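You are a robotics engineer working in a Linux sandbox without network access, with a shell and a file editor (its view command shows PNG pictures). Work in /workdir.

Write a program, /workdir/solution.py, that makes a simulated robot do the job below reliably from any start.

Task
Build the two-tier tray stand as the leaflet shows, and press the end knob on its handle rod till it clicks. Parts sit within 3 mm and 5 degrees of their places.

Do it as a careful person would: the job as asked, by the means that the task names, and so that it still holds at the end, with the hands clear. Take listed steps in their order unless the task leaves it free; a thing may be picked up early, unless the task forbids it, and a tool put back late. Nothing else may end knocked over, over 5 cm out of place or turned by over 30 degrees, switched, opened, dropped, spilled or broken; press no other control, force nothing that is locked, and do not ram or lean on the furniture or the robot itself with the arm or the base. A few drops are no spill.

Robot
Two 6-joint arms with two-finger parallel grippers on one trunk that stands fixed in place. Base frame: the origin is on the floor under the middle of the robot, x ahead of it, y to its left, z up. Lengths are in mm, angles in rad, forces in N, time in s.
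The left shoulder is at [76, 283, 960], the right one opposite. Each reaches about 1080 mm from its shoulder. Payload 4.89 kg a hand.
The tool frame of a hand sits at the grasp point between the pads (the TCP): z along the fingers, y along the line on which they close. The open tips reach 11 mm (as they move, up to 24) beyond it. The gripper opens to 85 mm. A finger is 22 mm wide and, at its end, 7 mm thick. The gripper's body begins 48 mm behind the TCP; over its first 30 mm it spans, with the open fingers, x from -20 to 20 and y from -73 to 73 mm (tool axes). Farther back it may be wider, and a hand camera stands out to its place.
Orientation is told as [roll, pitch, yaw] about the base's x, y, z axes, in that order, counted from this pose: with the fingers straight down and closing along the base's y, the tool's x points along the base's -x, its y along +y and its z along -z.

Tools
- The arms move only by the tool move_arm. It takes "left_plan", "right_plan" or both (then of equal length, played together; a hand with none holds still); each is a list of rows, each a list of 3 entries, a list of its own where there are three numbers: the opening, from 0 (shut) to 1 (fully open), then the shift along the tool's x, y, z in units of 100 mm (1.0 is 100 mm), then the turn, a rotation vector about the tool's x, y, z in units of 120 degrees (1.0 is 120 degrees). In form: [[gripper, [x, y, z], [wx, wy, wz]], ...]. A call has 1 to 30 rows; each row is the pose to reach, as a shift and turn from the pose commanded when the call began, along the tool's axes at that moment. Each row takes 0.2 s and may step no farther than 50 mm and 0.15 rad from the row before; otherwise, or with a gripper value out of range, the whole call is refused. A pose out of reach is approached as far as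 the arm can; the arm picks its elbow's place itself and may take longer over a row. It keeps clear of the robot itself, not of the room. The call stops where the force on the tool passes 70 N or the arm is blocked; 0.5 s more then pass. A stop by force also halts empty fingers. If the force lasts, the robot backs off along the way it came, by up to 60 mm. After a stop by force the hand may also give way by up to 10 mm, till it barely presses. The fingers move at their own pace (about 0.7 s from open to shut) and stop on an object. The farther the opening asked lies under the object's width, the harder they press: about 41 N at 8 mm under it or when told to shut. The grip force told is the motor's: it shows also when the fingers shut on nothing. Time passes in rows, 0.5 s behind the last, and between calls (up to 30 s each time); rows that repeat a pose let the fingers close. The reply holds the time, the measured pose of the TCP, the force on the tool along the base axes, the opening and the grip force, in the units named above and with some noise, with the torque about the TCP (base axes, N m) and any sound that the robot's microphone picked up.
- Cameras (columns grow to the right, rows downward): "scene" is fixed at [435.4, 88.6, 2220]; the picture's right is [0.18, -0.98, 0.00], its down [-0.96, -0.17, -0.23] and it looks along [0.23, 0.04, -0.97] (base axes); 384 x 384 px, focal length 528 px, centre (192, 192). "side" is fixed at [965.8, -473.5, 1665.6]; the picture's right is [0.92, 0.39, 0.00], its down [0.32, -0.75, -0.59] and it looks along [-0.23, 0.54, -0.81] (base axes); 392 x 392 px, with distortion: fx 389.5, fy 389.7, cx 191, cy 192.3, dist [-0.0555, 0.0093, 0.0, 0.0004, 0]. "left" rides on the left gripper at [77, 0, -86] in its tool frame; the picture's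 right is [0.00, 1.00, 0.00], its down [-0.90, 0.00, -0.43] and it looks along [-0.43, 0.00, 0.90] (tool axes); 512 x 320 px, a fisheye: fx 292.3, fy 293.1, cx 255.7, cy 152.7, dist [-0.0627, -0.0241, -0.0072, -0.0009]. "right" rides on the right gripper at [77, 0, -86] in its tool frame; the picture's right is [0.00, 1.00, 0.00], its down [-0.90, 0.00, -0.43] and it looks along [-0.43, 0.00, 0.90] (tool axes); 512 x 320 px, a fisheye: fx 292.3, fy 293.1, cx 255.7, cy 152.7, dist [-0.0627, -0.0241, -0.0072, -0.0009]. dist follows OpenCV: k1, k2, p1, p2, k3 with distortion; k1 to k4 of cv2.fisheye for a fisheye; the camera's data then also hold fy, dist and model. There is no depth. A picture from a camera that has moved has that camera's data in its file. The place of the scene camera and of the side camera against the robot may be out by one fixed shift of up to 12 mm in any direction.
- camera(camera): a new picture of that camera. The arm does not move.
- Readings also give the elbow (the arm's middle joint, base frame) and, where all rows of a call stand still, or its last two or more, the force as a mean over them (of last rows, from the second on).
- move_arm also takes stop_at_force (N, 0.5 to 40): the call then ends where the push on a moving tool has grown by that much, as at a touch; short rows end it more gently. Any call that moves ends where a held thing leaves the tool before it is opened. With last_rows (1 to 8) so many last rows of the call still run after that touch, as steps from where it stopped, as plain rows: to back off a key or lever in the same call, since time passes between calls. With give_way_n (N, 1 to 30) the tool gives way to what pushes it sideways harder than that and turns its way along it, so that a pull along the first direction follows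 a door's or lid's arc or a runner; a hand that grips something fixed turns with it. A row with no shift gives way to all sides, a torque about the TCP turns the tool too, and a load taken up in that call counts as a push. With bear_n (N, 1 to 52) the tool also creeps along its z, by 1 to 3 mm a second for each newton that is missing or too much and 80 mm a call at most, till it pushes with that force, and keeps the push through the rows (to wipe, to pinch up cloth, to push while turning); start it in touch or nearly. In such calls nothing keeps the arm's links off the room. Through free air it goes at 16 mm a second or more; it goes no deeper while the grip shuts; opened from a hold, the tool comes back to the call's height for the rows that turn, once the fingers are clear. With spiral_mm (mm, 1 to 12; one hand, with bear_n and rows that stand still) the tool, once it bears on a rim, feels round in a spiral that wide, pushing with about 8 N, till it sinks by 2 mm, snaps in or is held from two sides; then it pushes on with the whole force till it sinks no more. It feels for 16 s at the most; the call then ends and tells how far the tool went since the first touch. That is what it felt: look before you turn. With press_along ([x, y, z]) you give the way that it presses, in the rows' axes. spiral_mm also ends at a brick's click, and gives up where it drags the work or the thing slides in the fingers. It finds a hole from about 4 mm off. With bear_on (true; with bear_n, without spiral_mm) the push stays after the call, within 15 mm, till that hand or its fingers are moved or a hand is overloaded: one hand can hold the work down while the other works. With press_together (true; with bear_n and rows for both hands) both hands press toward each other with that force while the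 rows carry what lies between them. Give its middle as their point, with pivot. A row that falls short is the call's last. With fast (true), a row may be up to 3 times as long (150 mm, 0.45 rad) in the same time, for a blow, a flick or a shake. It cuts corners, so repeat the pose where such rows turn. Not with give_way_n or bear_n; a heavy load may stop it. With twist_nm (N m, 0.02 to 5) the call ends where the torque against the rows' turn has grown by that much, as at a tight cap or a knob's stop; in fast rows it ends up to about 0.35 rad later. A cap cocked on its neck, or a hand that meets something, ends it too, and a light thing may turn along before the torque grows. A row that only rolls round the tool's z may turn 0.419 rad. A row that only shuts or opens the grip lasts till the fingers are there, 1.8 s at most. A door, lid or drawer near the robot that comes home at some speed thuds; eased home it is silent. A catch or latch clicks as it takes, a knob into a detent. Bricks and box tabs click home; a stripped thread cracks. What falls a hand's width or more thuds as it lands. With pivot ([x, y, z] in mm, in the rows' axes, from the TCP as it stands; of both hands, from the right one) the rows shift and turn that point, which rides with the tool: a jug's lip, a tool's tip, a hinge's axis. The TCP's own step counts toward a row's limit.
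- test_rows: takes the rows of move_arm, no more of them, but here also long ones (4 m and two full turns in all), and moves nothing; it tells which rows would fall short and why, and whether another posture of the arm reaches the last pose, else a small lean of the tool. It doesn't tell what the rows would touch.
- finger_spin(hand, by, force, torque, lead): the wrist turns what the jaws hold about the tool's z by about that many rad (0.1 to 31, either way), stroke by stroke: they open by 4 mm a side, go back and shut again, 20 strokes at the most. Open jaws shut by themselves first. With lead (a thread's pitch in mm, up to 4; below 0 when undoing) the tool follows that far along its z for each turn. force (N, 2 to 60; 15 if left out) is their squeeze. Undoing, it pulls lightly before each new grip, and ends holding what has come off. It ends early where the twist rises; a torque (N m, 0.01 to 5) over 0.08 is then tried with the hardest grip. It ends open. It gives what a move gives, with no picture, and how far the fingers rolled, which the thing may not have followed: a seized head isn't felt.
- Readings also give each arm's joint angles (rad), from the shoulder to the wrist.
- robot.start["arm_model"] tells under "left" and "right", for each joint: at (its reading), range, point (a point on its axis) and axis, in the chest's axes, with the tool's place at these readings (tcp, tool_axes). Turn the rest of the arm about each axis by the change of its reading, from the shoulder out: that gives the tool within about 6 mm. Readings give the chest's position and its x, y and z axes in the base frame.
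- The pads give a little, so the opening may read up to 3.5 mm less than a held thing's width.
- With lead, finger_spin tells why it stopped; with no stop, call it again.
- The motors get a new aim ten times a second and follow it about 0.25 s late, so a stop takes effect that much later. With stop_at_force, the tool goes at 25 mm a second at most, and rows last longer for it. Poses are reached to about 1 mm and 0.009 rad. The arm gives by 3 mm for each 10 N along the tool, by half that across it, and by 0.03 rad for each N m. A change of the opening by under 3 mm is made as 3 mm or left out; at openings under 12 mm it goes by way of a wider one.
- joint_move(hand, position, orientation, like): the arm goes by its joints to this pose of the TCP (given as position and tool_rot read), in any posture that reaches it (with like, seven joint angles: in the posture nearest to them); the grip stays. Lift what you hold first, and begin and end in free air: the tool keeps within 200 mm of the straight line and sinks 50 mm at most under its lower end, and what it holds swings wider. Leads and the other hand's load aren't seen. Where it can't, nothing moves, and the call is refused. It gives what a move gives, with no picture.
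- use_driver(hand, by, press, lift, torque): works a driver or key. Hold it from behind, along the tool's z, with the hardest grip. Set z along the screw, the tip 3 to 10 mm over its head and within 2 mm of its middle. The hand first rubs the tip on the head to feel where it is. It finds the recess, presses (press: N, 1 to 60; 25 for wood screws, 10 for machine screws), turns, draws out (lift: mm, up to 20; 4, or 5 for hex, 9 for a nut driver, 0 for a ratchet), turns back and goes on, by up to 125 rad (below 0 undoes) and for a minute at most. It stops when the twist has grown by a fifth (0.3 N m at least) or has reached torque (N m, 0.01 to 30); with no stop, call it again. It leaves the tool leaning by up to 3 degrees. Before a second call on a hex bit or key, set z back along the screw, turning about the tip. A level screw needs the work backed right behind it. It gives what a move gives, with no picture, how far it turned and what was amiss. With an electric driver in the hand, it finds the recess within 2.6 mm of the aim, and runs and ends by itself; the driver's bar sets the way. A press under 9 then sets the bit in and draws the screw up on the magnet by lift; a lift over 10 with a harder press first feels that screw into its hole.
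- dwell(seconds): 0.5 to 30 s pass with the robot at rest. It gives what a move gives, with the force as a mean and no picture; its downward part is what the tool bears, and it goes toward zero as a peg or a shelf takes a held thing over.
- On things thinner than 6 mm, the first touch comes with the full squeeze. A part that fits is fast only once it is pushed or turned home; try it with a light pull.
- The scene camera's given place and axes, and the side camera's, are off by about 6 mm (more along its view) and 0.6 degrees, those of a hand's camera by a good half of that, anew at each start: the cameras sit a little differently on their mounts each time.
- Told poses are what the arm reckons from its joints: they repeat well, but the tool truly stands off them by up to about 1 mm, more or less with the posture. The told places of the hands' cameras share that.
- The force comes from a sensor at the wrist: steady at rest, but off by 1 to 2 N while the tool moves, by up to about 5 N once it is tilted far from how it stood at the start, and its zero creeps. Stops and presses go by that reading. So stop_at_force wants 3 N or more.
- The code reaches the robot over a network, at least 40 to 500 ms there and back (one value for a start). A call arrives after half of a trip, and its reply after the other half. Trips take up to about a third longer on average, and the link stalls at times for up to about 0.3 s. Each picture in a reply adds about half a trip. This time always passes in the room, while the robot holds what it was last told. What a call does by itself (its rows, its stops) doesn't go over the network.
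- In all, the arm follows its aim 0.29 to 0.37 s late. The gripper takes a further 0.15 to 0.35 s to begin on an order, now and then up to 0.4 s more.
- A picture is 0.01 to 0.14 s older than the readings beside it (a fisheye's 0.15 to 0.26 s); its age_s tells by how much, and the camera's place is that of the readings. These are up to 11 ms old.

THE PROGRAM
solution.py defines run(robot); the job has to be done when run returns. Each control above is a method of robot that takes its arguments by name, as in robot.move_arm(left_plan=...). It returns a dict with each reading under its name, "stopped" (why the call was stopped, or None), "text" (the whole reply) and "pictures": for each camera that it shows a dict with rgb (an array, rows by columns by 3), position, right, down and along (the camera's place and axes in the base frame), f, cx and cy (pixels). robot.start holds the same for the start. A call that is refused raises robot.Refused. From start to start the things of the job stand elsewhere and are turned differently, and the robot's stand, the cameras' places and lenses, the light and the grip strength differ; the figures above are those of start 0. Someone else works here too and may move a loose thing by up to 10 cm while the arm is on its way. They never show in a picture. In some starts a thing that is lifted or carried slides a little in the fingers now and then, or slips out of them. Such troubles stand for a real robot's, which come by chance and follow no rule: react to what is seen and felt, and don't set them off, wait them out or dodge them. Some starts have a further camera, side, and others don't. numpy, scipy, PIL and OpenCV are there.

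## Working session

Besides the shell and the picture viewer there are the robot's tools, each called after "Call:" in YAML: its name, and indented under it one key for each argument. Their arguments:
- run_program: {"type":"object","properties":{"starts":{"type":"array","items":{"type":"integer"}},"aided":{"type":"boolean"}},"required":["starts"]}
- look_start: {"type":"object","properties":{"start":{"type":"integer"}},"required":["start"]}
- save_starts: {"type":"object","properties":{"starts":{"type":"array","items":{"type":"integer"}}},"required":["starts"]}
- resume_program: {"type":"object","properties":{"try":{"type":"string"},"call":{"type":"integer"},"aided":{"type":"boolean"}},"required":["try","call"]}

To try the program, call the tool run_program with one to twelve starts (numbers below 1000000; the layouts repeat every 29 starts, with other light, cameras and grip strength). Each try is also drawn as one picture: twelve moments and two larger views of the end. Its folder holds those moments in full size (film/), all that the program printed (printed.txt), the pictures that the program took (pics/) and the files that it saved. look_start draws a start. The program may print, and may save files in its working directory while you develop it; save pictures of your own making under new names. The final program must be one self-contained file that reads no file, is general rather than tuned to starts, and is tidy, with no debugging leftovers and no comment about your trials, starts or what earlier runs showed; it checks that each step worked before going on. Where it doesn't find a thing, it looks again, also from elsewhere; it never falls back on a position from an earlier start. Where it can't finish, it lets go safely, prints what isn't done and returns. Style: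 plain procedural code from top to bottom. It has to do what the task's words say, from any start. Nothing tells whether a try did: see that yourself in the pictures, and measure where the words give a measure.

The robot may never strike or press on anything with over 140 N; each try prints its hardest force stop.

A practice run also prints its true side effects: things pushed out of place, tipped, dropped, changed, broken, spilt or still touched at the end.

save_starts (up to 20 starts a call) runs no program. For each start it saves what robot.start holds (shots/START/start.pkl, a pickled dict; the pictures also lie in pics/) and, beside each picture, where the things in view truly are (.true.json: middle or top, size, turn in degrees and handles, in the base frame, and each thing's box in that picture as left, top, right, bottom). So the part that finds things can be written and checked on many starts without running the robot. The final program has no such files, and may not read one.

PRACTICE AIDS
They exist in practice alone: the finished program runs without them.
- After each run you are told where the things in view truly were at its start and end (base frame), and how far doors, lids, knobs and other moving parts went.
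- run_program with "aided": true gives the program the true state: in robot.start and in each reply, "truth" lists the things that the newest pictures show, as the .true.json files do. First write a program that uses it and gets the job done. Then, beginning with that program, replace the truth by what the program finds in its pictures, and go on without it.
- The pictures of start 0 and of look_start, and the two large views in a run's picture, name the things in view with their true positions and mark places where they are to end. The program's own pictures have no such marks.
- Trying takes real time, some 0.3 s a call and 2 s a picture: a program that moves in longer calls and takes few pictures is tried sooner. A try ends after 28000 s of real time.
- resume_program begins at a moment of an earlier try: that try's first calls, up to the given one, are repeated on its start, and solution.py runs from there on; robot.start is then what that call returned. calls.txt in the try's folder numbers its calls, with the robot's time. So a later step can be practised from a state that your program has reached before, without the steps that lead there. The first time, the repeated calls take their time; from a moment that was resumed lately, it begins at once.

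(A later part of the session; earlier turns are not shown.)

```bash
cd /workdir && cat src/p3_motion.py src/p4_world.py
```

```text
# ---------------------------------------------------------------- the robot

SIDE = {"left": 1, "right": -1}
OTHER = {"left": "right", "right": "left"}
DOWN = pose(axes=np.diag([-1.0, 1.0, -1.0]))
STATE = {}


class Trouble(Exception):
    """A step did not go as planned."""


def tool(hand):
    reading = STATE["reading"]
    return pose(reading[hand + "_position"], Rotation.from_euler("xyz", reading[hand + "_tool_rot"]).as_matrix()) @ DOWN


def opening(hand):
    return STATE["reading"][hand + "_opening"]


def force(hand):
    return np.array(STATE["reading"][hand + "_wrist_force"], float)


def tool_pose(place, pointing, closing):
    pointing, closing = unit(pointing), unit(closing)
    return pose(place, np.column_stack([np.cross(closing, pointing), closing, pointing]))


def shoulder(hand):
    return np.array([60.0, 420.0 * SIDE[hand], 960.0])


def arm_posture(hand, T):
    """The joints from elbow to wrist for a tool pose, and whether the arm takes that pose with ease."""
    wrist = at(T, (0, 0, -242))
    out = wrist - shoulder(hand)
    across = turn(Z * (heading(out) + SIDE[hand] * np.arcsin(134 / max(np.hypot(*out[:2]), 135))))[:3, 1]
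    link = unit(np.cross(T[:3, 2], across))
    corner = wrist - 100 * link
    forearm_end = corner + SIDE[hand] * 134 * across
    span = np.linalg.norm(forearm_end - shoulder(hand))
    way = unit(forearm_end - shoulder(hand))
    part = min((span ** 2 + 425 ** 2 - 392 ** 2) / (2 * span), 425)
    elbow = shoulder(hand) + part * way + np.sqrt(425 ** 2 - part ** 2) * np.cross(way, across)
    roll = np.arctan2(link @ T[:3, 1], -link @ T[:3, 0])
    easy = 300 < span < 795 and abs(roll) < 2.85 and abs(T[:3, 2] @ across) < 0.93
    return [elbow, forearm_end, corner, wrist], easy


def gap_to_wall(hand, T):
    joints = np.array(arm_posture(hand, T)[0])
    return STATE["wall"] - max(joints[:, 1].max() + 45, at(T, HAND_CORNERS)[:, 1].max(), at(T @ STATE["camera"][hand])[1] + 35)


def reaches(hand, *poses):
    """Whether the arm takes all these tool poses with ease, clear of the table and the wall."""
    for T in poses:
        joints, easy = arm_posture(hand, T)
        if not easy or min(joint[2] for joint in joints) < STATE["table"] + 95 or gap_to_wall(hand, T) < 15:
            return False
    return True


def lean_and_twist(hand, T):
    lean = swing(-Z, T[:3, 2])
    ahead = heading(at(T, (0, 0, -242)) - shoulder(hand))
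    return np.r_[turn_of(lean), ahead + wrap(turn_of(inverse(lean) @ T @ DOWN)[2] - ahead)]


def path(hand, start, end, pace):
    """Poses on a straight line; the tool turns the way round that the wrist allows."""
    a, b = lean_and_twist(hand, start), lean_and_twist(hand, end)
    angle = np.linalg.norm(b[:3] - a[:3]) + abs(b[3] - a[3])
    count = int(max(1, np.ceil(np.linalg.norm(at(end) - at(start)) / pace), np.ceil(angle / min(0.125, pace / 200))))
    poses = []
    for s in np.arange(1, count + 1) / count:
        angles = a + s * (b - a)
        poses.append(pose(at(start) + s * (at(end) - at(start))) @ turn(angles[:3]) @ turn(Z * angles[3]) @ DOWN)
    return poses


def held_part(hand, spread=2.0, twist=0.03):
    kind, in_hand = STATE["held"][hand]
    return make_part(kind, tool(hand) @ in_hand, spread, twist, at(tool(hand)))


def note_loose(hand):
    """The hand no longer holds its part: the next search for it begins here."""
    part = held_part(hand)
    del STATE["held"][hand]
    STATE["leads"][part["kind"]][:1] = [make_part(part["kind"], part["T"], 3, 0.02)]


def play(plans, **options):
    """One call of move_arm through lists of poses, by hand. Returns why it stopped, or None."""
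    rows = {}
    for hand, poses in plans.items():
        steps = [inverse(STATE["aim"][hand]) @ T for T in poses]
        rows[hand + "_plan"] = [[STATE["grip"][hand] / 85, (at(T) / 100).tolist(), (turn_of(T) / np.radians(120)).tolist()]
                                for T in steps]
    try:
        reading = STATE["reading"] = STATE["robot"].move_arm(**rows, **options)
    except STATE["robot"].Refused as refusal:
        raise Trouble(f"a move was refused: {refusal}")
    for hand in list(STATE["held"]):
        if opening(hand) < 3 or (hand in plans and "left the tool" in (reading["stopped"] or "")):
            note_loose(hand)
            STATE["aim"].update({mover: tool(mover) for mover in plans})
            raise Trouble(f"the part slipped out of the {hand} hand")
    for hand, poses in plans.items():
        miss = inverse(poses[-1]) @ tool(hand)
        astray = np.linalg.norm(at(miss)) > 12 or np.linalg.norm(turn_of(miss)) > 0.06
        STATE["aim"][hand] = tool(hand) if reading["stopped"] or astray else poses[-1]
        if astray and not reading["stopped"]:
            return "fell short"
    return reading["stopped"]


def try_move(hand, *targets, pace=40.0, rest=0, **options):
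    """Move through the targets, pace mm a row. Returns why it stopped, or None."""
    poses = [STATE["aim"][hand]]
    for target in targets:
        poses += path(hand, poses[-1], target, pace)
    poses = poses[1:] + poses[-1:] * rest
    while poses:
        count = 1
        while count < min(30, len(poses)) and np.linalg.norm(turn_of(inverse(STATE["aim"][hand]) @ poses[count])) < 1.7:
            count += 1
        stopped = play({hand: poses[:count]}, **options)
        if stopped:
            return stopped
        poses = poses[count:]
    return None


def move(hand, *targets, **options):
    stopped = try_move(hand, *targets, **options)
    if stopped:
        raise Trouble(f"the {hand} hand stopped on its way: {stopped}")


def set_grip(hand, width):
    STATE["grip"][hand] = width
    play({hand: [STATE["aim"][hand]]})
    play({hand: [STATE["aim"][hand]]})


def settle(hand, target, point):
    """Bring the tool to the target as nearly as the arm's small steps allow, most nearly at the given point."""
    held = at(inverse(target), point)
    move(hand, target, pace=8, rest=1)
    for _ in range(6):
        twist = turn_of(target @ inverse(tool(hand)))
        twist *= 0.7 * (np.abs(twist) > 0.0056)
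        miss = point - at(tool(hand), held)
        miss *= 0.7 * (np.abs(miss) > 0.58)
        if not twist.any() and not miss.any():
            break
        move(hand, moved(STATE["aim"][hand], np.r_[miss, twist], point), rest=1)


def at_height(T, z):
    return shift(z=z - T[2, 3]) @ T


def aloft(hand, T, height):
    """The tool pose raised to at least a height, and drawn toward the shoulder where the arm's reach asks for it."""
    T, inward = at_height(T, max(height, T[2, 3])), unit((shoulder(hand) - at(T)) * (1, 1, 0))
    return next((S for S in (pose(d * inward) @ T for d in range(0, 200, 10)) if arm_posture(hand, S)[1]), T)


def travel(hand, target, height, **options):
    """Go to the target with the TCP no lower than the height while it goes across."""
    move(hand, aloft(hand, STATE["aim"][hand], height), aloft(hand, target, height), target, **options)


def home(hand):
    return shift(580, 440 * SIDE[hand], STATE["table"] + 330) @ DOWN


def parked(hand):
    return np.linalg.norm(at(STATE["aim"][hand]) - at(home(hand))) < 8


def park(hand):
    """Take a hand up, then out of the other hand's way."""
    start = STATE["aim"][hand]
    if hand in STATE["held"]:
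        carry_aside(hand)
    elif not parked(hand):
        back = pose(60 * unit((shoulder(hand) - at(start)) * (1, 1, 0)) * (start[2, 3] > STATE["table"] + 120))
        move(hand, aloft(hand, back @ start, STATE["table"] + 280), home(hand))


def look(camera):
    picture = STATE["robot"].camera(camera=camera)["pictures"][camera]
    return view_of(camera, picture)


def view_of(camera, picture):
    hands = [(tool(hand), opening(hand)) for hand in SIDE]
    view = make_view(picture, STATE["mount"].get(camera, np.eye(4)), hands, STATE["tint"].get(camera))
    STATE["tint"][camera] = view["tint"]
    return view


def eye_pose(hand, target, distance, bearing, tilt, roll=0.0):
    """The tool pose whose camera sees the target, above the fingers, along a bearing and a tilt from the vertical."""
    axes = turn(Z * bearing) @ turn(-Y * tilt) @ pose(axes=np.column_stack([Y, X, -Z])) @ turn(-Z * roll)
    return pose(target) @ axes @ shift(z=-distance) @ turn(-X * 0.15) @ inverse(STATE["camera"][hand])


def viewpoint(hand, target, distance, bearing, tilt, roll=0.0):
    """An eye pose that the arm reaches: leaning over further, or further off, where it has to."""
    for more in np.arange(0, 1.01, 0.05):
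        T = eye_pose(hand, target, distance * (1 + 0.6 * more), bearing, tilt + more * max(0.0, 1.2 - tilt), roll)
        T = shift(y=1.4 * min(0, gap_to_wall(hand, T) - 25)) @ T
        if reaches(hand, T):
            break
    return T


def look_from(hand, *targets):
    move(hand, *targets, rest=1)
    return look(hand)


# ---------------------------------------------------------------- the stand so far

def level(T):
    """A tray's pose laid level, with x pointing away from the robot."""
    return pose(at(T)) @ turn(Z * wrap(heading(T[:3, 0]), np.pi))


def seat(name):
    return STATE["stand"] @ SEATS[name]


def placed(name):
    """Where a part of the stand was last seen."""
    return STATE["stand"] @ STATE["built"][name]


def built_parts():
    return [make_part(kind_of(name), placed(name), 1.0, 0.01) for name in STATE["built"]]


def free_seats(kind):
    return [seat(name) for name in SEATS if kind_of(name) == kind and name not in STATE["built"] and name != "wide"]


def on_its_way_in(part):
    """Whether the part stands in line with its seat."""
    misses = [inverse(T) @ part["T"] for T in free_seats(part["kind"])]
    return any(np.linalg.norm(miss[:2, 3]) < 8 and miss[2, 2] > 0.97 for miss in misses)


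def gap_to(parts, points, radius=0.0):
    """How far balls round the points stay from the parts; less than nothing inside them."""
    gap = 1000.0
    for part in parts:
        local = at(inverse(part["T"]), points)
        for box in MODELS[part["kind"]]["boxes"]:
            beyond = np.maximum(np.min(box, 0) - local, local - np.max(box, 0))
            gap = min(gap, (np.linalg.norm(np.maximum(beyond, 0), axis=1) + np.minimum(beyond.max(1), 0) - radius).min())
    return gap


def gap_to_stand(hand, T, width):
    """How far the hand, its camera and its wrist stay from what is built so far."""
    joints = arm_posture(hand, T)[0]
    links = np.vstack([np.linspace(a, b, 8) for a, b in zip(joints, joints[1:])])
    own = at(T, box_points(hand_boxes(width), 14))
    return gap_to(built_parts(), np.vstack([own, links, at(T @ STATE["camera"][hand])]),
                  np.r_[np.zeros(len(own)), np.full(len(links), 55), 32])


def watch(hand, spots):
    """The hand's pictures from spots given in the stand's frame: target, distance, bearing, tilt."""
    stand, poses, views = STATE["stand"], [], []
    for target, distance, bearing, tilt in spots:
        for further in range(0, 200, 15):
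            T = viewpoint(hand, at(stand, target), distance + further, heading(stand[:3, 0]) + bearing, tilt)
            if gap_to_stand(hand, T, 85) > 25:
                break
        poses.append(T)
    for T in sorted(poses, key=lambda T: np.linalg.norm(at(T) - at(tool(hand)))):
        start = STATE["aim"][hand]
        ways = [[start @ shift(z=-back), T @ shift(z=-back), T] for back in (0, 40, 80, 120)]
        ways.append([aloft(hand, S, STATE["table"] + 320) for S in (start, T)] + [T])
        way = next((way for way in ways if min(gap_to_stand(hand, S, 85) for S in path(hand, *way[:2], 30)) > 20), ways[-1])
        STATE["grip"][hand] = 85
        views.append(look_from(hand, *([T] if way is ways[0] else way)))
    return views


def measure(views, loose=None):
    """Fit the stand and one part that is not yet in it to the views; note where the stand's parts are."""
    MODELS["stand"] = stand_model(STATE["built"])
    trials = []
    for doubt in (1.0, 3.5):
        stand = make_part("stand", at_height(level(STATE["stand"]), STATE["table"]), (1.5 * doubt, 1.5 * doubt, 1.0),
                          (0.002, 0.002, 0.008 * doubt))
        others = [dict(loose, sigma=loose["sigma"] * doubt)] if loose else []
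        fit([stand, *others], views, slack=(0.7, 0.003), screens=[p for p in built_parts() if p["kind"] == "rod"])
        note("  measured", at(stand["T"]), heading(stand["T"][:3, 0]) * 100, [(p["score"], p["seen"]) for p in [stand, *others]])  # DBG
        if all(convincing(p, 0.1 * (p["kind"] == "knob")) for p in [stand, *others]):
            trials.append([stand, *others])
            if stand["score"] > 0.7:
                break
    if not trials:
        raise Trouble("the parts are not where they should be")
    stand, *others = max(trials, key=lambda parts: sum(p["score"] for p in parts))
    STATE["stand"] = stand["T"]
    parts = {}
    for name in STATE["built"]:
        spread, twist = {"wide": (0.05, 1e-4), "upright": ((0.3, 0.3, 0.2), (0.006, 0.002, 0.01)),
                         "narrow": ((0.6, 0.6, 0.2), 0.003), "rod": ((0.6, 2.0, 0.4), 0.003)}[kind_of(name)]
        T = placed(name) if name == "rod" else seat(name)
        parts[name] = make_part(kind_of(name), T, spread, twist, None if name == "rod" else at(T))
    fit([*parts.values(), *others], views, slack=(0.7, 0.003), reaches=(2.0, 1.5, 1.2), search=False)
    STATE["built"] = {name: inverse(stand["T"]) @ part["T"] for name, part in parts.items()}
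    note("    parts", {n: (p["score"], int(p["seen"]), at(inverse(seat(n)) @ p["T"], 200 * Z * (p["kind"] == "upright")) - 200 * Z * (p["kind"] == "upright")) for n, p in parts.items()})  # DBG
    return others[0] if loose else None


def check_seat(name, views):
    """Count the part as built once the views show it at its seat."""
    part = measure(views, make_part(kind_of(name), seat(name), 1.2, 0.01))
    centre = MODELS[part["kind"]]["middle"]
    miss = inverse(seat(name)) @ part["T"]
    note("seated", name, at(miss, centre) - centre, turn_of(miss))  # DBG
    tolerance = 4.5 if MODELS[part["kind"]]["barrels"] else 2.8
    if np.linalg.norm(at(miss, centre) - centre) > tolerance or np.linalg.norm(turn_of(miss)[:2]) > 0.07:
        raise Trouble(f"the {name} does not sit in its place")
    STATE["built"][name] = inverse(STATE["stand"]) @ part["T"]
    del STATE["leads"][part["kind"]][:1]


# ---------------------------------------------------------------- the table and the loose parts on it

FLAT, ON_SIDE = turn(X * np.pi / 2), turn(Y * np.pi / 2)
LAID_OUT = {"upright": shift(z=21) @ FLAT, "rod": shift(z=24) @ ON_SIDE}       # on their rests
RESTING = {"wide": [np.eye(4)], "narrow": [np.eye(4)], "upright": [shift(z=5) @ FLAT, shift(z=23) @ ON_SIDE],
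           "rod": [shift(z=5.85) @ turn(Y * (np.pi / 2 - 0.025))],
           "knob": [np.eye(4), shift(z=13) @ ON_SIDE, shift(z=KNOB) @ turn(X * np.pi)]}


def stands_free(part, known, sunk=4):
    """Whether the part keeps out of the table and the known parts."""
    points = middle(part)[None] if MODELS[part["kind"]]["barrels"] else body(part["kind"], part["T"])
    return gap_to(known, points) > -2.5 and points[:, 2].min() > STATE["table"] - sunk


def find(kind, views, known=()):
    """Places where the views show something like this part as the kit is laid out, the most convincing first."""
    found = []
    for match, T in candidates(views, kind, shift(z=STATE["table"]) @ LAID_OUT.get(kind, np.eye(4)), 4, known):
        height = 0.5 if kind == "knob" else 2
        part = make_part(kind, T, (5, 5, 1.5 * height), (0.004, 0.004, 0.03))
        fit([part], views, slack=(1.0, 0.003), screens=known)
        note("  candidate", kind, middle(part), match, part["score"], part["seen"])  # DBG
        if stands_free(part, known, 15):
            found.append(dict(part, merit=match + part["score"], sigma=np.array([3, 3, height, 0.006, 0.006, 0.02])))
    return sorted(found, key=lambda part: -part["merit"])


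def look_again(part, views):
    """The lying part as the views show it, or None where it is no longer there."""
    again = dict(part, guess=part["T"])
    fit([again], views, screens=built_parts())
    note("  again", part["kind"], middle(again), again["score"], again["seen"])  # DBG
    return again if convincing(again) else None


def look_down(hand, target, distance, bearing, tilt):
    """A picture of a place from high up."""
    T = viewpoint(hand, target, distance, bearing, tilt)
    STATE["grip"][hand] = 85
    return look_from(hand, aloft(hand, STATE["aim"][hand], T[2, 3] - 40), T)


def sweep(hand):
    """Pictures of the hand's half of the table."""
    spots = ((720, 120, 0.1), (870, 270, 0.25), (720, 390, 0.1))
    return [look_down(hand, (x, 70 + y * SIDE[hand], STATE["table"]), 440, 0.0, tilt) for x, y, tilt in spots]


def survey():
    """Fresh pictures of the whole table, taken by the empty hands; these end parked."""
    STATE["views"], STATE["close_views"] = [], []
    for hand in SIDE:
        park(OTHER[hand])
        if hand not in STATE["held"]:
            STATE["views"] += sweep(hand)
            park(hand)


def onlooker(place):
    """The empty hand that is better placed to look at a place; the other makes way."""
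    hand = OTHER[next(iter(STATE["held"]))] if STATE["held"] else "left" if place[1] > 0 else "right"
    park(OTHER[hand])
    return hand


def look_closely(place):
    """Pictures of a place from above and from two sides, the steepest first."""
    hand = onlooker(place)
    target, ahead = at(inverse(STATE["stand"]), place), heading(place - shoulder(hand)) - heading(STATE["stand"][:3, 0])
    views = watch(hand, [(target, 340, ahead, 0.1), (target, 300, ahead + 0.8, 0.6), (target, 300, ahead - 0.8, 0.6)])
    STATE["close_views"] += views
    return sorted(views, key=lambda view: view["T"][2, 2])


def strewn(kind, T, place, count):
    """Poses like T all round a place, turned any way about the vertical."""
    centre = at(T, MODELS[kind]["middle"])
    steps = RANDOM.uniform(-1, 1, (count, 6)) * (160, 160, 0, 0, 0, np.pi) + np.r_[(place - centre)[:2], 0, 0, 0, 0]
    return scattered(T, centre, steps)


def bore_shows(knob, views):
    """Above nothing where the views show the knob's bored end dark in its middle, and its other end not."""
    total = 0.0
    for view in views:
        for height, sign in ((0, 1), (KNOB, -1)):
            points = at(knob["T"], np.vstack([height * Z, ring_points(height * Z, 8.5, X, X)[:, :3]]))
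            facing, pixels = sign * unit(points[0] - at(view["T"])) @ knob["T"][:3, 2], project(view, points)
            if facing > 0.25 and in_picture(view, pixels[0]) and not hidden(view, points[:1], built_parts())[0]:
                red = read_pixels(view["rgb"][..., 0], pixels[None])[0]
                total += sign * facing * (0.72 - red[0] / np.median(red[1:]))
    return total


def knob_in(views, place):
    """The best fit of a knob near a place: on an end or on its side, with its bore where the views show it."""
    knobs = []
    for T in [np.eye(4)] + [turn(Z * angle) @ ON_SIDE for angle in np.arange(6) * np.pi / 6]:
        knob = make_part("knob", pose(place) @ T @ shift(z=-KNOB / 2), 4, (0.03, 0.03, 0.2))
        fit([knob], views, screens=built_parts())
        T = knob["T"] @ RESTING["knob"][2] if bore_shows(knob, views) < 0 else knob["T"]
        knobs.append(make_part("knob", T, 2, (0.03, 0.03, 0.1)))
        fit(knobs[-1:], views, search=False, screens=built_parts())
        note("  tried knob", middle(knobs[-1]), T[:3, 2], knobs[-1]["score"], knobs[-1]["seen"], bore_shows(knobs[-1], views))  # DBG
    return max(knobs, key=lambda knob: knob["score"])


def search_round(lead):
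    """The part, however it lies, round the place where it was last seen: caught in the stand, or else below."""
    kind, place, known = lead["kind"], middle(lead), built_parts()
    if place[2] > STATE["table"] + 60:
        poses = [lead["T"]] + [T @ shift(z=z) for T in free_seats(kind) for z in range(0, 300, 5)]
        for part in filter(convincing, best_fits(kind, np.array(poses), look_closely(place), known)):
            if on_its_way_in(part) or (kind != "knob" and stands_free(part, known)):
                return part
    place[2] = STATE["table"] + 13
    views = look_closely(place)
    found = [knob_in(views, place)] if kind == "knob" else []
    if not found or found[0]["score"] < 0.72:
        lying = [shift(z=STATE["table"] + 12 * (kind in LAID_OUT)) @ T for T in RESTING[kind]]
        fits = best_fits(kind, np.vstack([strewn(kind, T, place, 300000 // len(lying)) for T in lying]), views, known)
        found += [knob_in(views, middle(part)) for part in fits[:4] + find(kind, views, known)] if found else fits
    found = [part for part in found if convincing(part, -0.07 * (kind == "knob")) and stands_free(part, known)]
    if not found:
        return None
    nearest = min(found, key=lambda part: np.linalg.norm(middle(part) - place) / 400 - part["score"])
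    return max((part for part in found if np.linalg.norm(middle(part) - middle(nearest)) < 20), key=evidence)


def locate(kind):
    """A loose part of this kind: follow up the leads to it, then those of a new look over the table."""
    leads = STATE["leads"][kind]
    for afresh in (False, True):
        if afresh:
            survey()
            leads[:] = find(kind, STATE["views"], built_parts())[:3] + [make_part(kind, STATE["stand"], 3, 0.02)]
        while leads:
            part = leads[0] if convincing(leads[0]) and kind != "knob" else search_round(leads[0])
            if part:
                note("located", kind, middle(part), part["T"][:3, 2], part["T"][:3, 0], part["score"])  # DBG
                leads[0] = part
                return part
            del leads[0]
    raise Trouble(f"no {kind} is to be seen")


def cells_of(points):
    return np.clip(np.round((points[..., :2] - GRID[0, 0]) / CELL), 0, np.array(GRID.shape[:2]) - 1).astype(int)


def room_map(own):
    """For each grid cell, the distance to the nearest thing on the table other than the part own."""
    free, in_sight = np.zeros((2,) + GRID.shape[:2], bool)
    for view in STATE["views"] + STATE["close_views"]:
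        seen, known = top_map(view, view["table"], STATE["table"] + 1, [own])
        free |= seen > 0.5
        in_sight |= known
    outside = np.ones(GRID.shape[:2], np.uint8)
    for box in MODELS[own["kind"]]["boxes"]:
        cv2.fillConvexPoly(outside, cv2.convexHull(cells_of(at(own["T"], box_points([box])))[:, ::-1].astype(np.int32)), 0)
    beside = cv2.distanceTransform(outside, cv2.DIST_L2, 3) * CELL
    free |= (beside < 9) | ((beside < 30) & ~in_sight)
    free = cv2.morphologyEx(free.astype(np.uint8), cv2.MORPH_CLOSE, np.ones((3, 3), np.uint8))
    return cv2.distanceTransform(free, cv2.DIST_L2, 5) * CELL


def room_at(room, points):
    return room[tuple(np.moveaxis(cells_of(points), -1, 0))].min(initial=1000)


# ---------------------------------------------------------------- getting one's bearings

def find_wall(views):
    """The wall stands just beyond the table's left edge."""
    green = sum(top_map(view, view["table"], STATE["table"])[0] > 0.5 for view in views) > 0
    green = cv2.morphologyEx(green.astype(np.uint8), cv2.MORPH_OPEN, np.ones((7, 7), np.uint8))
    _, labels, sizes, _ = cv2.connectedComponentsWithStats(green)
    table = labels == 1 + sizes[1:, cv2.CC_STAT_AREA].argmax()
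    return np.percentile([GRID[0, row, 1].max() for row in table if row.any()], 60) + WALL_GAP


def sight_wide_tray(hand, views):
    """The wide tray in the hand's views, or else in new ones of the places where the scene camera shows the like."""
    trays = list(filter(convincing, find("wide", views)))
    if not trays:
        for lead in find("wide", [look("scene")])[:2]:
            trays += filter(convincing, find("wide", [look_down(hand, middle(lead), 440, 0.0, 0.15)]))
    if not trays:
        raise Trouble("the wide tray is not to be seen")
    return max(trays, key=lambda tray: tray["score"])


def calibrate(hand, tray):
    """Find how the hand's camera really sits, from pictures of the wide tray taken from several sides."""
    ahead = heading(middle(tray) - shoulder(hand))
    views, outlines = [], []
    corners = box_points(MODELS["wide"]["boxes"][1:3])
    for bearing, tilt, roll in ((0.0, 0.3, 1.2), (0.6, 0.75, 0.0), (-0.6, 0.75, 0.0), (0.0, 0.3, -1.2)):
        views.append(look_from(hand, viewpoint(hand, middle(tray), 300, ahead + bearing, tilt, roll)))
        alone = make_part("wide", tray["T"], 6, 0.012)
        fit([alone], views[-1:])
        note("calib", hand, alone["score"], at(alone["T"]), turn_of(alone["T"]))  # DBG
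        if not convincing(alone):
            raise Trouble("the wide tray is not where it was seen")
        outlines.append(project(views[-1], at(alone["T"], corners)))
    flat = pose(at(tray["T"])) @ turn(Z * heading(tray["T"][:3, 0]))

    def poses(s):
        return pose(s[:3]) @ turn(s[3:6] / 500), flat @ pose(s[6:9]) @ turn(Z * s[9] / 500)

    def misfit(s):
        mount, T = poses(s)
        pixels = [project(dict(view, T=view["T"] @ mount), at(T, corners)) for view in views]
        return np.r_[np.ravel(np.subtract(pixels, outlines)), s[:6] / 4]

    mount, T = poses(least_squares(misfit, np.zeros(10), loss="soft_l1").x)
    for reaches_px in ((3.0, 2.0, 1.5), (2.0, 1.5, 1.2)):
        tray = make_part("wide", level(T), 4, (1e-4, 1e-4, 0.02))
        mount = mount @ refine([tray], [dict(view, T=view["T"] @ mount) for view in views], slack=(0.4, 0.001),
                               mount_slack=(3.0, 0.007), reaches=reaches_px)
        T = tray["T"]
    note("mount", hand, at(mount), turn_of(mount), tray["score"], at(tray["T"]), turn_of(tray["T"]))  # DBG
    if tray["score"] < 0.75:
        raise Trouble("the pictures of the wide tray do not agree")
    return tray, views, mount


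def get_bearings():
    """Calibrate both hand cameras, measure the table and see where the parts lie."""
    views, heights = [], []
    for hand in SIDE:
        park(hand)
    for hand in SIDE:
        own = sweep(hand)
        tray, close, mount = calibrate(hand, sight_wide_tray(hand, own))
        STATE["mount"][hand] = STATE["mount"][hand] @ mount
        views.append([dict(view, T=view["T"] @ mount) for view in own + close])
        heights.append(tray["T"][2, 3])
        park(hand)
    STATE.update(views=views[0][:3] + views[1][:3], close_views=views[0][3:] + views[1][3:],
                 table=np.mean(heights), stand=level(tray["T"]))
    STATE["wall"] = find_wall(views[0][:3])
    note("wall", STATE["wall"])  # DBG
    STATE["leads"] = {kind: find(kind, STATE["views"], [tray])[:2] for kind in RESTING if kind != "wide"}
    STATE["leads"]["wide"] = [tray]
```

```bash
cd /workdir && cat src/p5_handling.py
```

```text
# ---------------------------------------------------------------- grasps

BY_FACES = tool_pose((-8, 0, 120), X - Z, Y)   # the tool in the frame of the upright that it holds by its faces


def make_grasp(cost, T, thickness):
    return dict(cost=cost, T=T, thickness=thickness)


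def wall_grasps(tray):
    """From above on the middle of a long wall, the nearer to the robot the better."""
    grasps = []
    for side in (-1, 1):
        for camera in (-1, 1):
            T = tray["T"] @ tool_pose((side * (TRAY_SIDE[tray["kind"]] - TRAY_WALL / 2), 0, TRAY_HEIGHT - 1), -Z, camera * X)
            grasps.append(make_grasp(at(T, (40, 0, 0))[0] / 100, T, TRAY_WALL))
    return grasps


def lug_grasps(tray):
    """From above over an end wall and its lug together."""
    poses = [tray["T"] @ tool_pose((0, end * (TRAY_END + 4.75), TRAY_HEIGHT - 1), -Z, camera * Y)
             for end in (-1, 1) for camera in (-1, 1)]
    return [make_grasp(T[0, 3] / 100 + 3, T, 27.5) for T in poses]


def by_edges(station, camera=-1):
    """The tool across an upright's edges, so far from its lower end, with the camera toward its foot (-1) or its top (1)."""
    thickness = 46 if FOOT < station < SHOULDER else 30
    return make_grasp(0, tool_pose((0, 4.3 - finger_reach(thickness), station), Y, camera * X), thickness)


def edge_grasps(upright, stations, cameras):
    face_up = upright["T"] @ turn(Z * np.pi * (upright["T"][2, 1] > 0))
    grasps = [by_edges(station, camera) for station in stations for camera in cameras]
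    return [make_grasp(0.2 * i, face_up @ grasp["T"], grasp["thickness"]) for i, grasp in enumerate(grasps)]


def face_grasps(upright):
    return [make_grasp(0, upright["T"] @ turn(Z * angle) @ BY_FACES, 10) for angle in (0, np.pi)]


def spun(T, tool_in_part, pointing):
    """The pose T turned about its own z so that the tool that holds it points most nearly a given way."""
    local = at(inverse(pose(axes=T[:3, :3])), pointing)
    return T @ turn(Z * (heading(local) - heading(tool_in_part[:3, 2])))


def rod_grasps(rod, station, thickness):
    """Across the rod, from above or leaning to a side, with the finger tips clear of the table."""
    grasps = []
    for lean in (0.0, -0.25, 0.25, -0.5, 0.5):
        above_table = at(rod["T"], station * Z)[2] - STATE["table"] - 1.5
        for camera in (1, -1):
            T = tool_pose((min(8.7, above_table - 21 * abs(lean)) - finger_reach(thickness), 0, station), X, -camera * Y)
            grasps.append(make_grasp(abs(lean) + (camera < 0), spun(rod["T"], T, -Z) @ turn(Z * lean) @ T, thickness))
    return grasps


def knob_grasps(knob):
    """Across the knob, so that its bore stays free."""
    grasps = []
    for slant in (0.68, 0.5, 0.9, 1.2, np.pi / 2):
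        pointing = np.array([np.sin(slant), 0, -np.cos(slant)])
        tip = np.array([10 * np.sin(slant), 0, 3 + 11 * np.sin(slant)])
        T = tool_pose(tip - finger_reach(26) * pointing, pointing, -Y)
        for angle in np.arange(24) * np.pi / 12:
            grasp = spun(knob["T"], T, -Z) @ turn(Z * angle) @ T
            awkward = 0.2 * abs(wrap(heading(grasp[:3, 0]) - np.pi / 2)) + 3 * max(0, -grasp[0, 2])
            grasps.append(make_grasp(2 * abs(slant - 0.68) + awkward, grasp, 26))
    return grasps


def end_grasps(knob):
    """From end to end of a knob that lies on its side."""
    T = tool_pose((8 - finger_reach(KNOB), 0, KNOB / 2), X, Z)
    return [make_grasp(1, spun(knob["T"], T, -Z) @ T @ turn(Z * angle), KNOB) for angle in (0, np.pi)]


def leaning(grasps):
    """The grasps as they are, and leant over in the plane of their pads for a longer reach."""
    leant = []
    for grasp in grasps:
        tip = finger_reach(grasp["thickness"])
        for lean in (0.0, 0.45, -0.45):
            T = grasp["T"] @ shift(z=tip - 11 * abs(np.sin(lean))) @ turn(Y * lean) @ shift(z=-tip)
            leant.append(make_grasp(grasp["cost"] + 4 * abs(lean), T, grasp["thickness"]))
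    return leant


def any_grasps(part):
    """Grasps that serve to lay the part down elsewhere."""
    if part["kind"] == "upright":
        return leaning(edge_grasps(part, (105, 80, 140, 50, 170, 205, 15), (-1, 1))) + face_grasps(part)
    if part["kind"] == "rod":
        return leaning(rod_grasps(part, SHAFT + 14.5, 26) + rod_grasps(part, 200, 11.7) + rod_grasps(part, 120, 11.7))
    if part["kind"] == "knob":
        return knob_grasps(part) + knob_grasps(dict(part, T=part["T"] @ RESTING["knob"][2])) + leaning(end_grasps(part))
    return leaning(wall_grasps(part) + lug_grasps(part))


def raised(T, height):
    """The tool pose drawn back upward in the plane of its pads."""
    return pose(height * unit(Z - T[2, 1] * T[:3, 1])) @ T


def best_grasp(part, wanted, room):
    """Out of the grasps wanted[hand](part), the best that its arm reaches and that keeps clear of things, or None."""
    best, least = None, 50.0
    on_table = body(part["kind"], part["T"])[:, 2].min() < STATE["table"] + 3
    grasps = [dict(grasp, hand=hand, width=grasp["thickness"] + slack, cost=grasp["cost"] + (16 - slack) / 8)
              for hand in wanted for grasp in wanted[hand](part) for slack in (16, 7)]
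    for grasp in sorted(grasps, key=lambda grasp: grasp["cost"]):
        hand, width = grasp["hand"], grasp["width"]
        too_low = max(0, STATE["table"] + 0.5 - at(grasp["T"], box_points(hand_boxes(grasp["thickness"])))[:, 2].min())
        T, cost = raised(grasp["T"], too_low), grasp["cost"] + too_low / 2
        if cost < least and T[2, 2] < -0.55 and too_low < 5 and reaches(hand, T, raised(T, 100)):
            points = at(T, box_points(hand_boxes(width), 8))
            gap = min(gap_to_stand(hand, raised(T, height), width) for height in (5, 50, 100, 170))
            cost += max(0, 30 - gap) / 10 + 100 * (gap < 3)
            cost += on_table * max(0, 13 - room_at(room, points[points[:, 2] < STATE["table"] + 40])) / 4
            cost += 100 * any(np.abs(T - S).max() < 4 and np.abs(T - S)[:3, :3].max() < 0.3 and width >= tried
                              for S, tried in STATE["blocked"])
            if cost < least:
                best, least = dict(grasp, T=T), cost
    note("  grasp", least, best and [best["hand"], at(best["T"]), best["T"][:3, 2], best["T"][:3, 0], best["width"]])  # DBG
    return best


def grip(lead, grasp):
    """Go to a lying part, keep it in sight on the way, and close the fingers on it. Returns whether they hold it."""
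    hand, thickness, on_part = grasp["hand"], grasp["thickness"], inverse(lead["T"]) @ grasp["T"]
    park(OTHER[hand])
    STATE["grip"][hand] = 70
    travel(hand, raised(grasp["T"], 110), STATE["table"] + (300 if len(STATE["built"]) > 1 else 150), rest=1)
    views = [look(hand)]
    part = look_again(lead, views)
    if part:
        STATE["grip"][hand] = grasp["width"]
        views.append(look_from(hand, raised(part["T"] @ on_part, 45)))
        part = look_again(part, views[1:]) and look_again(part, views)
    if not part:
        note("MOVED?")  # DBG
        lead["score"] = 0
        move(hand, raised(grasp["T"], 110))
        return False
    T = part["T"] @ on_part
    move(hand, raised(T, 30), pace=15)
    if not try_move(hand, T, pace=5, stop_at_force=8) or np.linalg.norm(at(tool(hand)) - at(T)) < 3:
        set_grip(hand, 0)
        note("gripped", part["kind"], opening(hand), force(hand), at(inverse(T) @ tool(hand)))  # DBG
        if thickness - 4.5 < opening(hand) < thickness + 2:
            STATE["held"][hand] = (part["kind"], inverse(tool(hand)) @ part["T"])
            return True
        set_grip(hand, grasp["width"])
    note("BLOCKED", at(tool(hand)) - at(T))  # DBG
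    STATE["blocked"].append((T, grasp["width"]))
    move(hand, raised(T, 110), pace=15)
    return False


def fetch(kind, wanted):
    """Close a hand on a loose part by one of the grasps wanted; where none will do, first lay the part down better."""
    for _ in range(6):
        part = locate(kind)
        room = room_map(part)
        grasp = best_grasp(part, wanted, room)
        STATE["makeshift"] = grasp is None
        if STATE["makeshift"]:
            survey()
            room = room_map(part)
            grasp = best_grasp(part, dict.fromkeys(SIDE, any_grasps), room)
        if grasp is None:
            del STATE["leads"][kind][0]
            break
        if grip(part, grasp):
            if not STATE["makeshift"]:
                return grasp["hand"]
            lift(grasp["hand"], 50)
            put_down(grasp["hand"], room, wanted)
    raise Trouble(f"the hands cannot get at the {kind}")


# ---------------------------------------------------------------- holding, carrying and putting down

def note_hold(hand, part):
    note("  in hand", hand, part["kind"], "change", at(inverse(tool(hand)) @ part["T"] @ inverse(STATE["held"][hand][1])),  # DBG
         turn_of(inverse(tool(hand)) @ part["T"] @ inverse(STATE["held"][hand][1])), part["score"], part["seen"])  # DBG
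    STATE["held"][hand] = (part["kind"], inverse(tool(hand)) @ part["T"])


def check_hold(hand, views):
    """See in pictures how the part lies in the fingers; it may have slid and turned between the pads."""
    kind, in_hand = STATE["held"][hand]
    part = held_part(hand, 1.0, 0.01)
    fit([part], views, screens=built_parts())
    if part["score"] < (0.46 if MODELS[kind]["barrels"] else 0.8):
        note("  hold unclear", part["score"], part["seen"])  # DBG
        slid = [held_part(hand, 5.0, 0.1)]
        fit(slid, views, screens=built_parts())
        slides = RANDOM.normal(size=(60000, 6)) * (1, 0, 1, 0, 0.012, 0) * RANDOM.uniform(5, 70, (60000, 1))
        slid += best_fits(kind, tool(hand) @ scattered(in_hand, np.zeros(3), slides), views, built_parts())
        slid = [other for other in slid if convincing(other, 0.05) and other["score"] > part["score"] + 0.08
                and gap_to([other], at(tool(hand), [(0, 0, 5), (0, 0, 15)])) < 12]
        part = max(slid, key=evidence, default=part)
    if part["score"] < 0.4:
        raise Trouble(f"the {kind} is not in the {hand} hand as it should be")
    note_hold(hand, part)


def for_part(hand, T):
    """The tool pose that puts the held part at T."""
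    return T @ inverse(STATE["held"][hand][1])


def push(hand, way, distance, pace, limit):
    """Move straight on until the force grows by the limit. Returns how far the tool went."""
    start = at(tool(hand))
    stopped = try_move(hand, pose(distance * way) @ STATE["aim"][hand], pace=pace, stop_at_force=limit)
    note("  push", hand, distance, "went", at(tool(hand)) - start, force(hand), stopped)  # DBG
    return (at(tool(hand)) - start) @ way


def withdraw(hand):
    """Draw the held part out of the stand the way that it goes in."""
    part = held_part(hand)
    way = part["T"][:3, 2]
    distance = next((d for d in range(0, 340, 10) if gap_to(built_parts(), body(part["kind"], pose(d * way) @ part["T"])) > 14), 0)
    if distance:
        push(hand, way, distance, 4, 15)


def lift(hand, height):
    """Take up the part that has been gripped, and see how it lies in the fingers."""
    if on_its_way_in(held_part(hand)):
        withdraw(hand)
    else:
        move(hand, shift(z=height) @ STATE["aim"][hand], pace=15, rest=1)
    check_hold(hand, [look(hand)])


def room_to_carry(hand, T):
    """How far the hand at T and its load stay from the stand and from what lies on the table."""
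    kind, in_hand = STATE["held"][hand]
    load = body(kind, T @ in_hand)
    lowest = min(load[:, 2].min(), at(T, box_points(hand_boxes(opening(hand))))[:, 2].min())
    return min(gap_to(built_parts(), load), gap_to_stand(hand, T, opening(hand)), lowest - STATE["table"] - 30)


def carry(hand, target):
    """Take the held part to a pose by the lowest way that is clear: straight across, or round the stand's front."""
    start, end = STATE["aim"][hand], for_part(hand, target)
    round_the_front = [shift(x=min(0, STATE["stand"][0, 3] - 170 - T[0, 3])) @ T for T in (start, end)]
    for z in start[2, 3] + np.arange(0, 330, 25):
        for via in ([], round_the_front):
            way = [at_height(T, z) for T in (start, *via, end)]
            poses = [S for a, b in zip(way, way[1:]) for S in path(hand, a, b, 30)]
            if all(reaches(hand, S) and room_to_carry(hand, S) > min(15, room_to_carry(hand, end) - 1) for S in poses):
                if all(room_to_carry(hand, S) > 8 for S in path(hand, way[-1], end, 30)[:-1] if S[2, 3] > z):
                    note("  carry at", z, len(via))  # DBG
                    return move(hand, *way, end, pace=30, rest=1)
    raise Trouble(f"there is no clear way for the {hand} hand")


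def carry_aside(hand):
    """Hold the part low over the hand's own side of the table."""
    part, now = held_part(hand), at(STATE["aim"][hand])
    drop = body(part["kind"], part["T"])[:, 2].min() - STATE["table"] - 70
    for x, y in ((720, 380), (720, 320), (780, 320), (660, 320)):
        step = shift(x - now[0], 70 + y * SIDE[hand] - now[1], max(-drop, STATE["table"] + 110 - now[2]))
        if reaches(hand, step @ STATE["aim"][hand]):
            if np.linalg.norm(at(step)) > 20:
                carry(hand, step @ part["T"])
            return


def let_go(hand, width, back):
    if hand in STATE["held"]:
        note_loose(hand)
    set_grip(hand, width)
    clear = STATE["aim"][hand] @ shift(z=-back)
    if try_move(hand, clear, pace=15) not in (None, "fell short"):
        move(hand, clear, pace=15)


def put_down(hand, room, wanted=None):
    """Lay the held part on a free place of the table; with wanted, so that one of those grasps gets it again."""
    part, in_part = held_part(hand), inverse(STATE["held"][hand][1])
    kind, fingers, sites = part["kind"], box_points(hand_boxes(opening(hand) + 16)[3:], 10), []
    for rank, lying in ((i, T @ turn(Z * angle)) for i, T in enumerate(RESTING[kind][:2]) for angle in (0, np.pi)):
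        lying = spun(lying, in_part, -Z) if MODELS[kind]["barrels"] else lying
        lying = shift(*-at(lying, MODELS[kind]["middle"])[:2], STATE["table"]) @ lying
        points = np.vstack([body(kind, lying), at(lying @ in_part, fingers)])
        if (lying @ in_part)[2, 2] < -0.45 and points[:, 2].min() > STATE["table"] - 7:
            low = points[points[:, 2] < STATE["table"] + 40]
            for spin in (turn(Z * angle) for angle in np.arange(12) * np.pi / 6):
                for place in GRID[::8, ::8].reshape(-1, 2):
                    near = not wanted or min(np.linalg.norm(place - shoulder(other)[:2]) for other in wanted) < 880
                    gap = near * room_at(room, place[None]) and room_at(room, at(spin, low)[:, :2] + place)
                    if gap > 8:
                        T = shift(*place) @ spin @ lying
                        cost = np.linalg.norm(place - middle(part)[:2]) / 100 + max(0, 40 - gap) / 8 + 2 * rank
                        sites.append((cost + np.linalg.norm(turn_of(T @ inverse(part["T"]))) / 2, T))
    for _, T in sorted(sites, key=lambda site: site[0]):
        if reaches(hand, T @ in_part, shift(z=100) @ T @ in_part) and room_to_carry(hand, shift(z=60) @ T @ in_part) > 16:
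            if gap_to(built_parts(), body(kind, T)) > 10 and (not wanted or best_grasp(make_part(kind, T, 1, 1), wanted, room)):
                break
    else:
        raise Trouble(f"there is no free place for the {kind}")
    note("put down", kind, at(T, MODELS[kind]["middle"]), T[:3, 2])  # DBG
    carry(hand, shift(z=60) @ T)
    with contextlib.suppress(Trouble):
        check_hold(hand, [look(hand)])
    move(hand, for_part(hand, shift(z=25) @ T), pace=15)
    push(hand, -Z, 26, 2, 4)
    let_go(hand, min(85, opening(hand) + 16), 60)
    park(hand)


def measure_held(hand, spots):
    views = watch(OTHER[hand], spots) + [look(hand)]
    with contextlib.suppress(Trouble):
        part = measure(views, held_part(hand, 1.5, 0.02))
        if part["score"] > 0.78 or MODELS[part["kind"]]["barrels"]:
            return note_hold(hand, part)
    check_hold(hand, views)
    note_hold(hand, measure(views, held_part(hand, 1.5, 0.02)))


def line_up(hand, spots, goal):
    """Bring the part in the hand to goal(), judged by pictures of it and the stand together."""
    for _ in range(4):
        measure_held(hand, spots)
        now, target = held_part(hand)["T"], goal()
        note("  line up", at(target) - at(now), turn_of(target @ inverse(now)))  # DBG
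        if np.linalg.norm(at(target) - at(now)) > 40:
            raise Trouble("the part is far off its way")
        settle(hand, for_part(hand, target), at(target))
        note("  settled", at(target) - at(held_part(hand)["T"]), turn_of(target @ inverse(held_part(hand)["T"])))  # DBG
        if np.linalg.norm(at(target) - at(now)) < 3 and np.linalg.norm(turn_of(target @ inverse(now))) < 0.03:
            return
    raise Trouble("the part does not line up")
```

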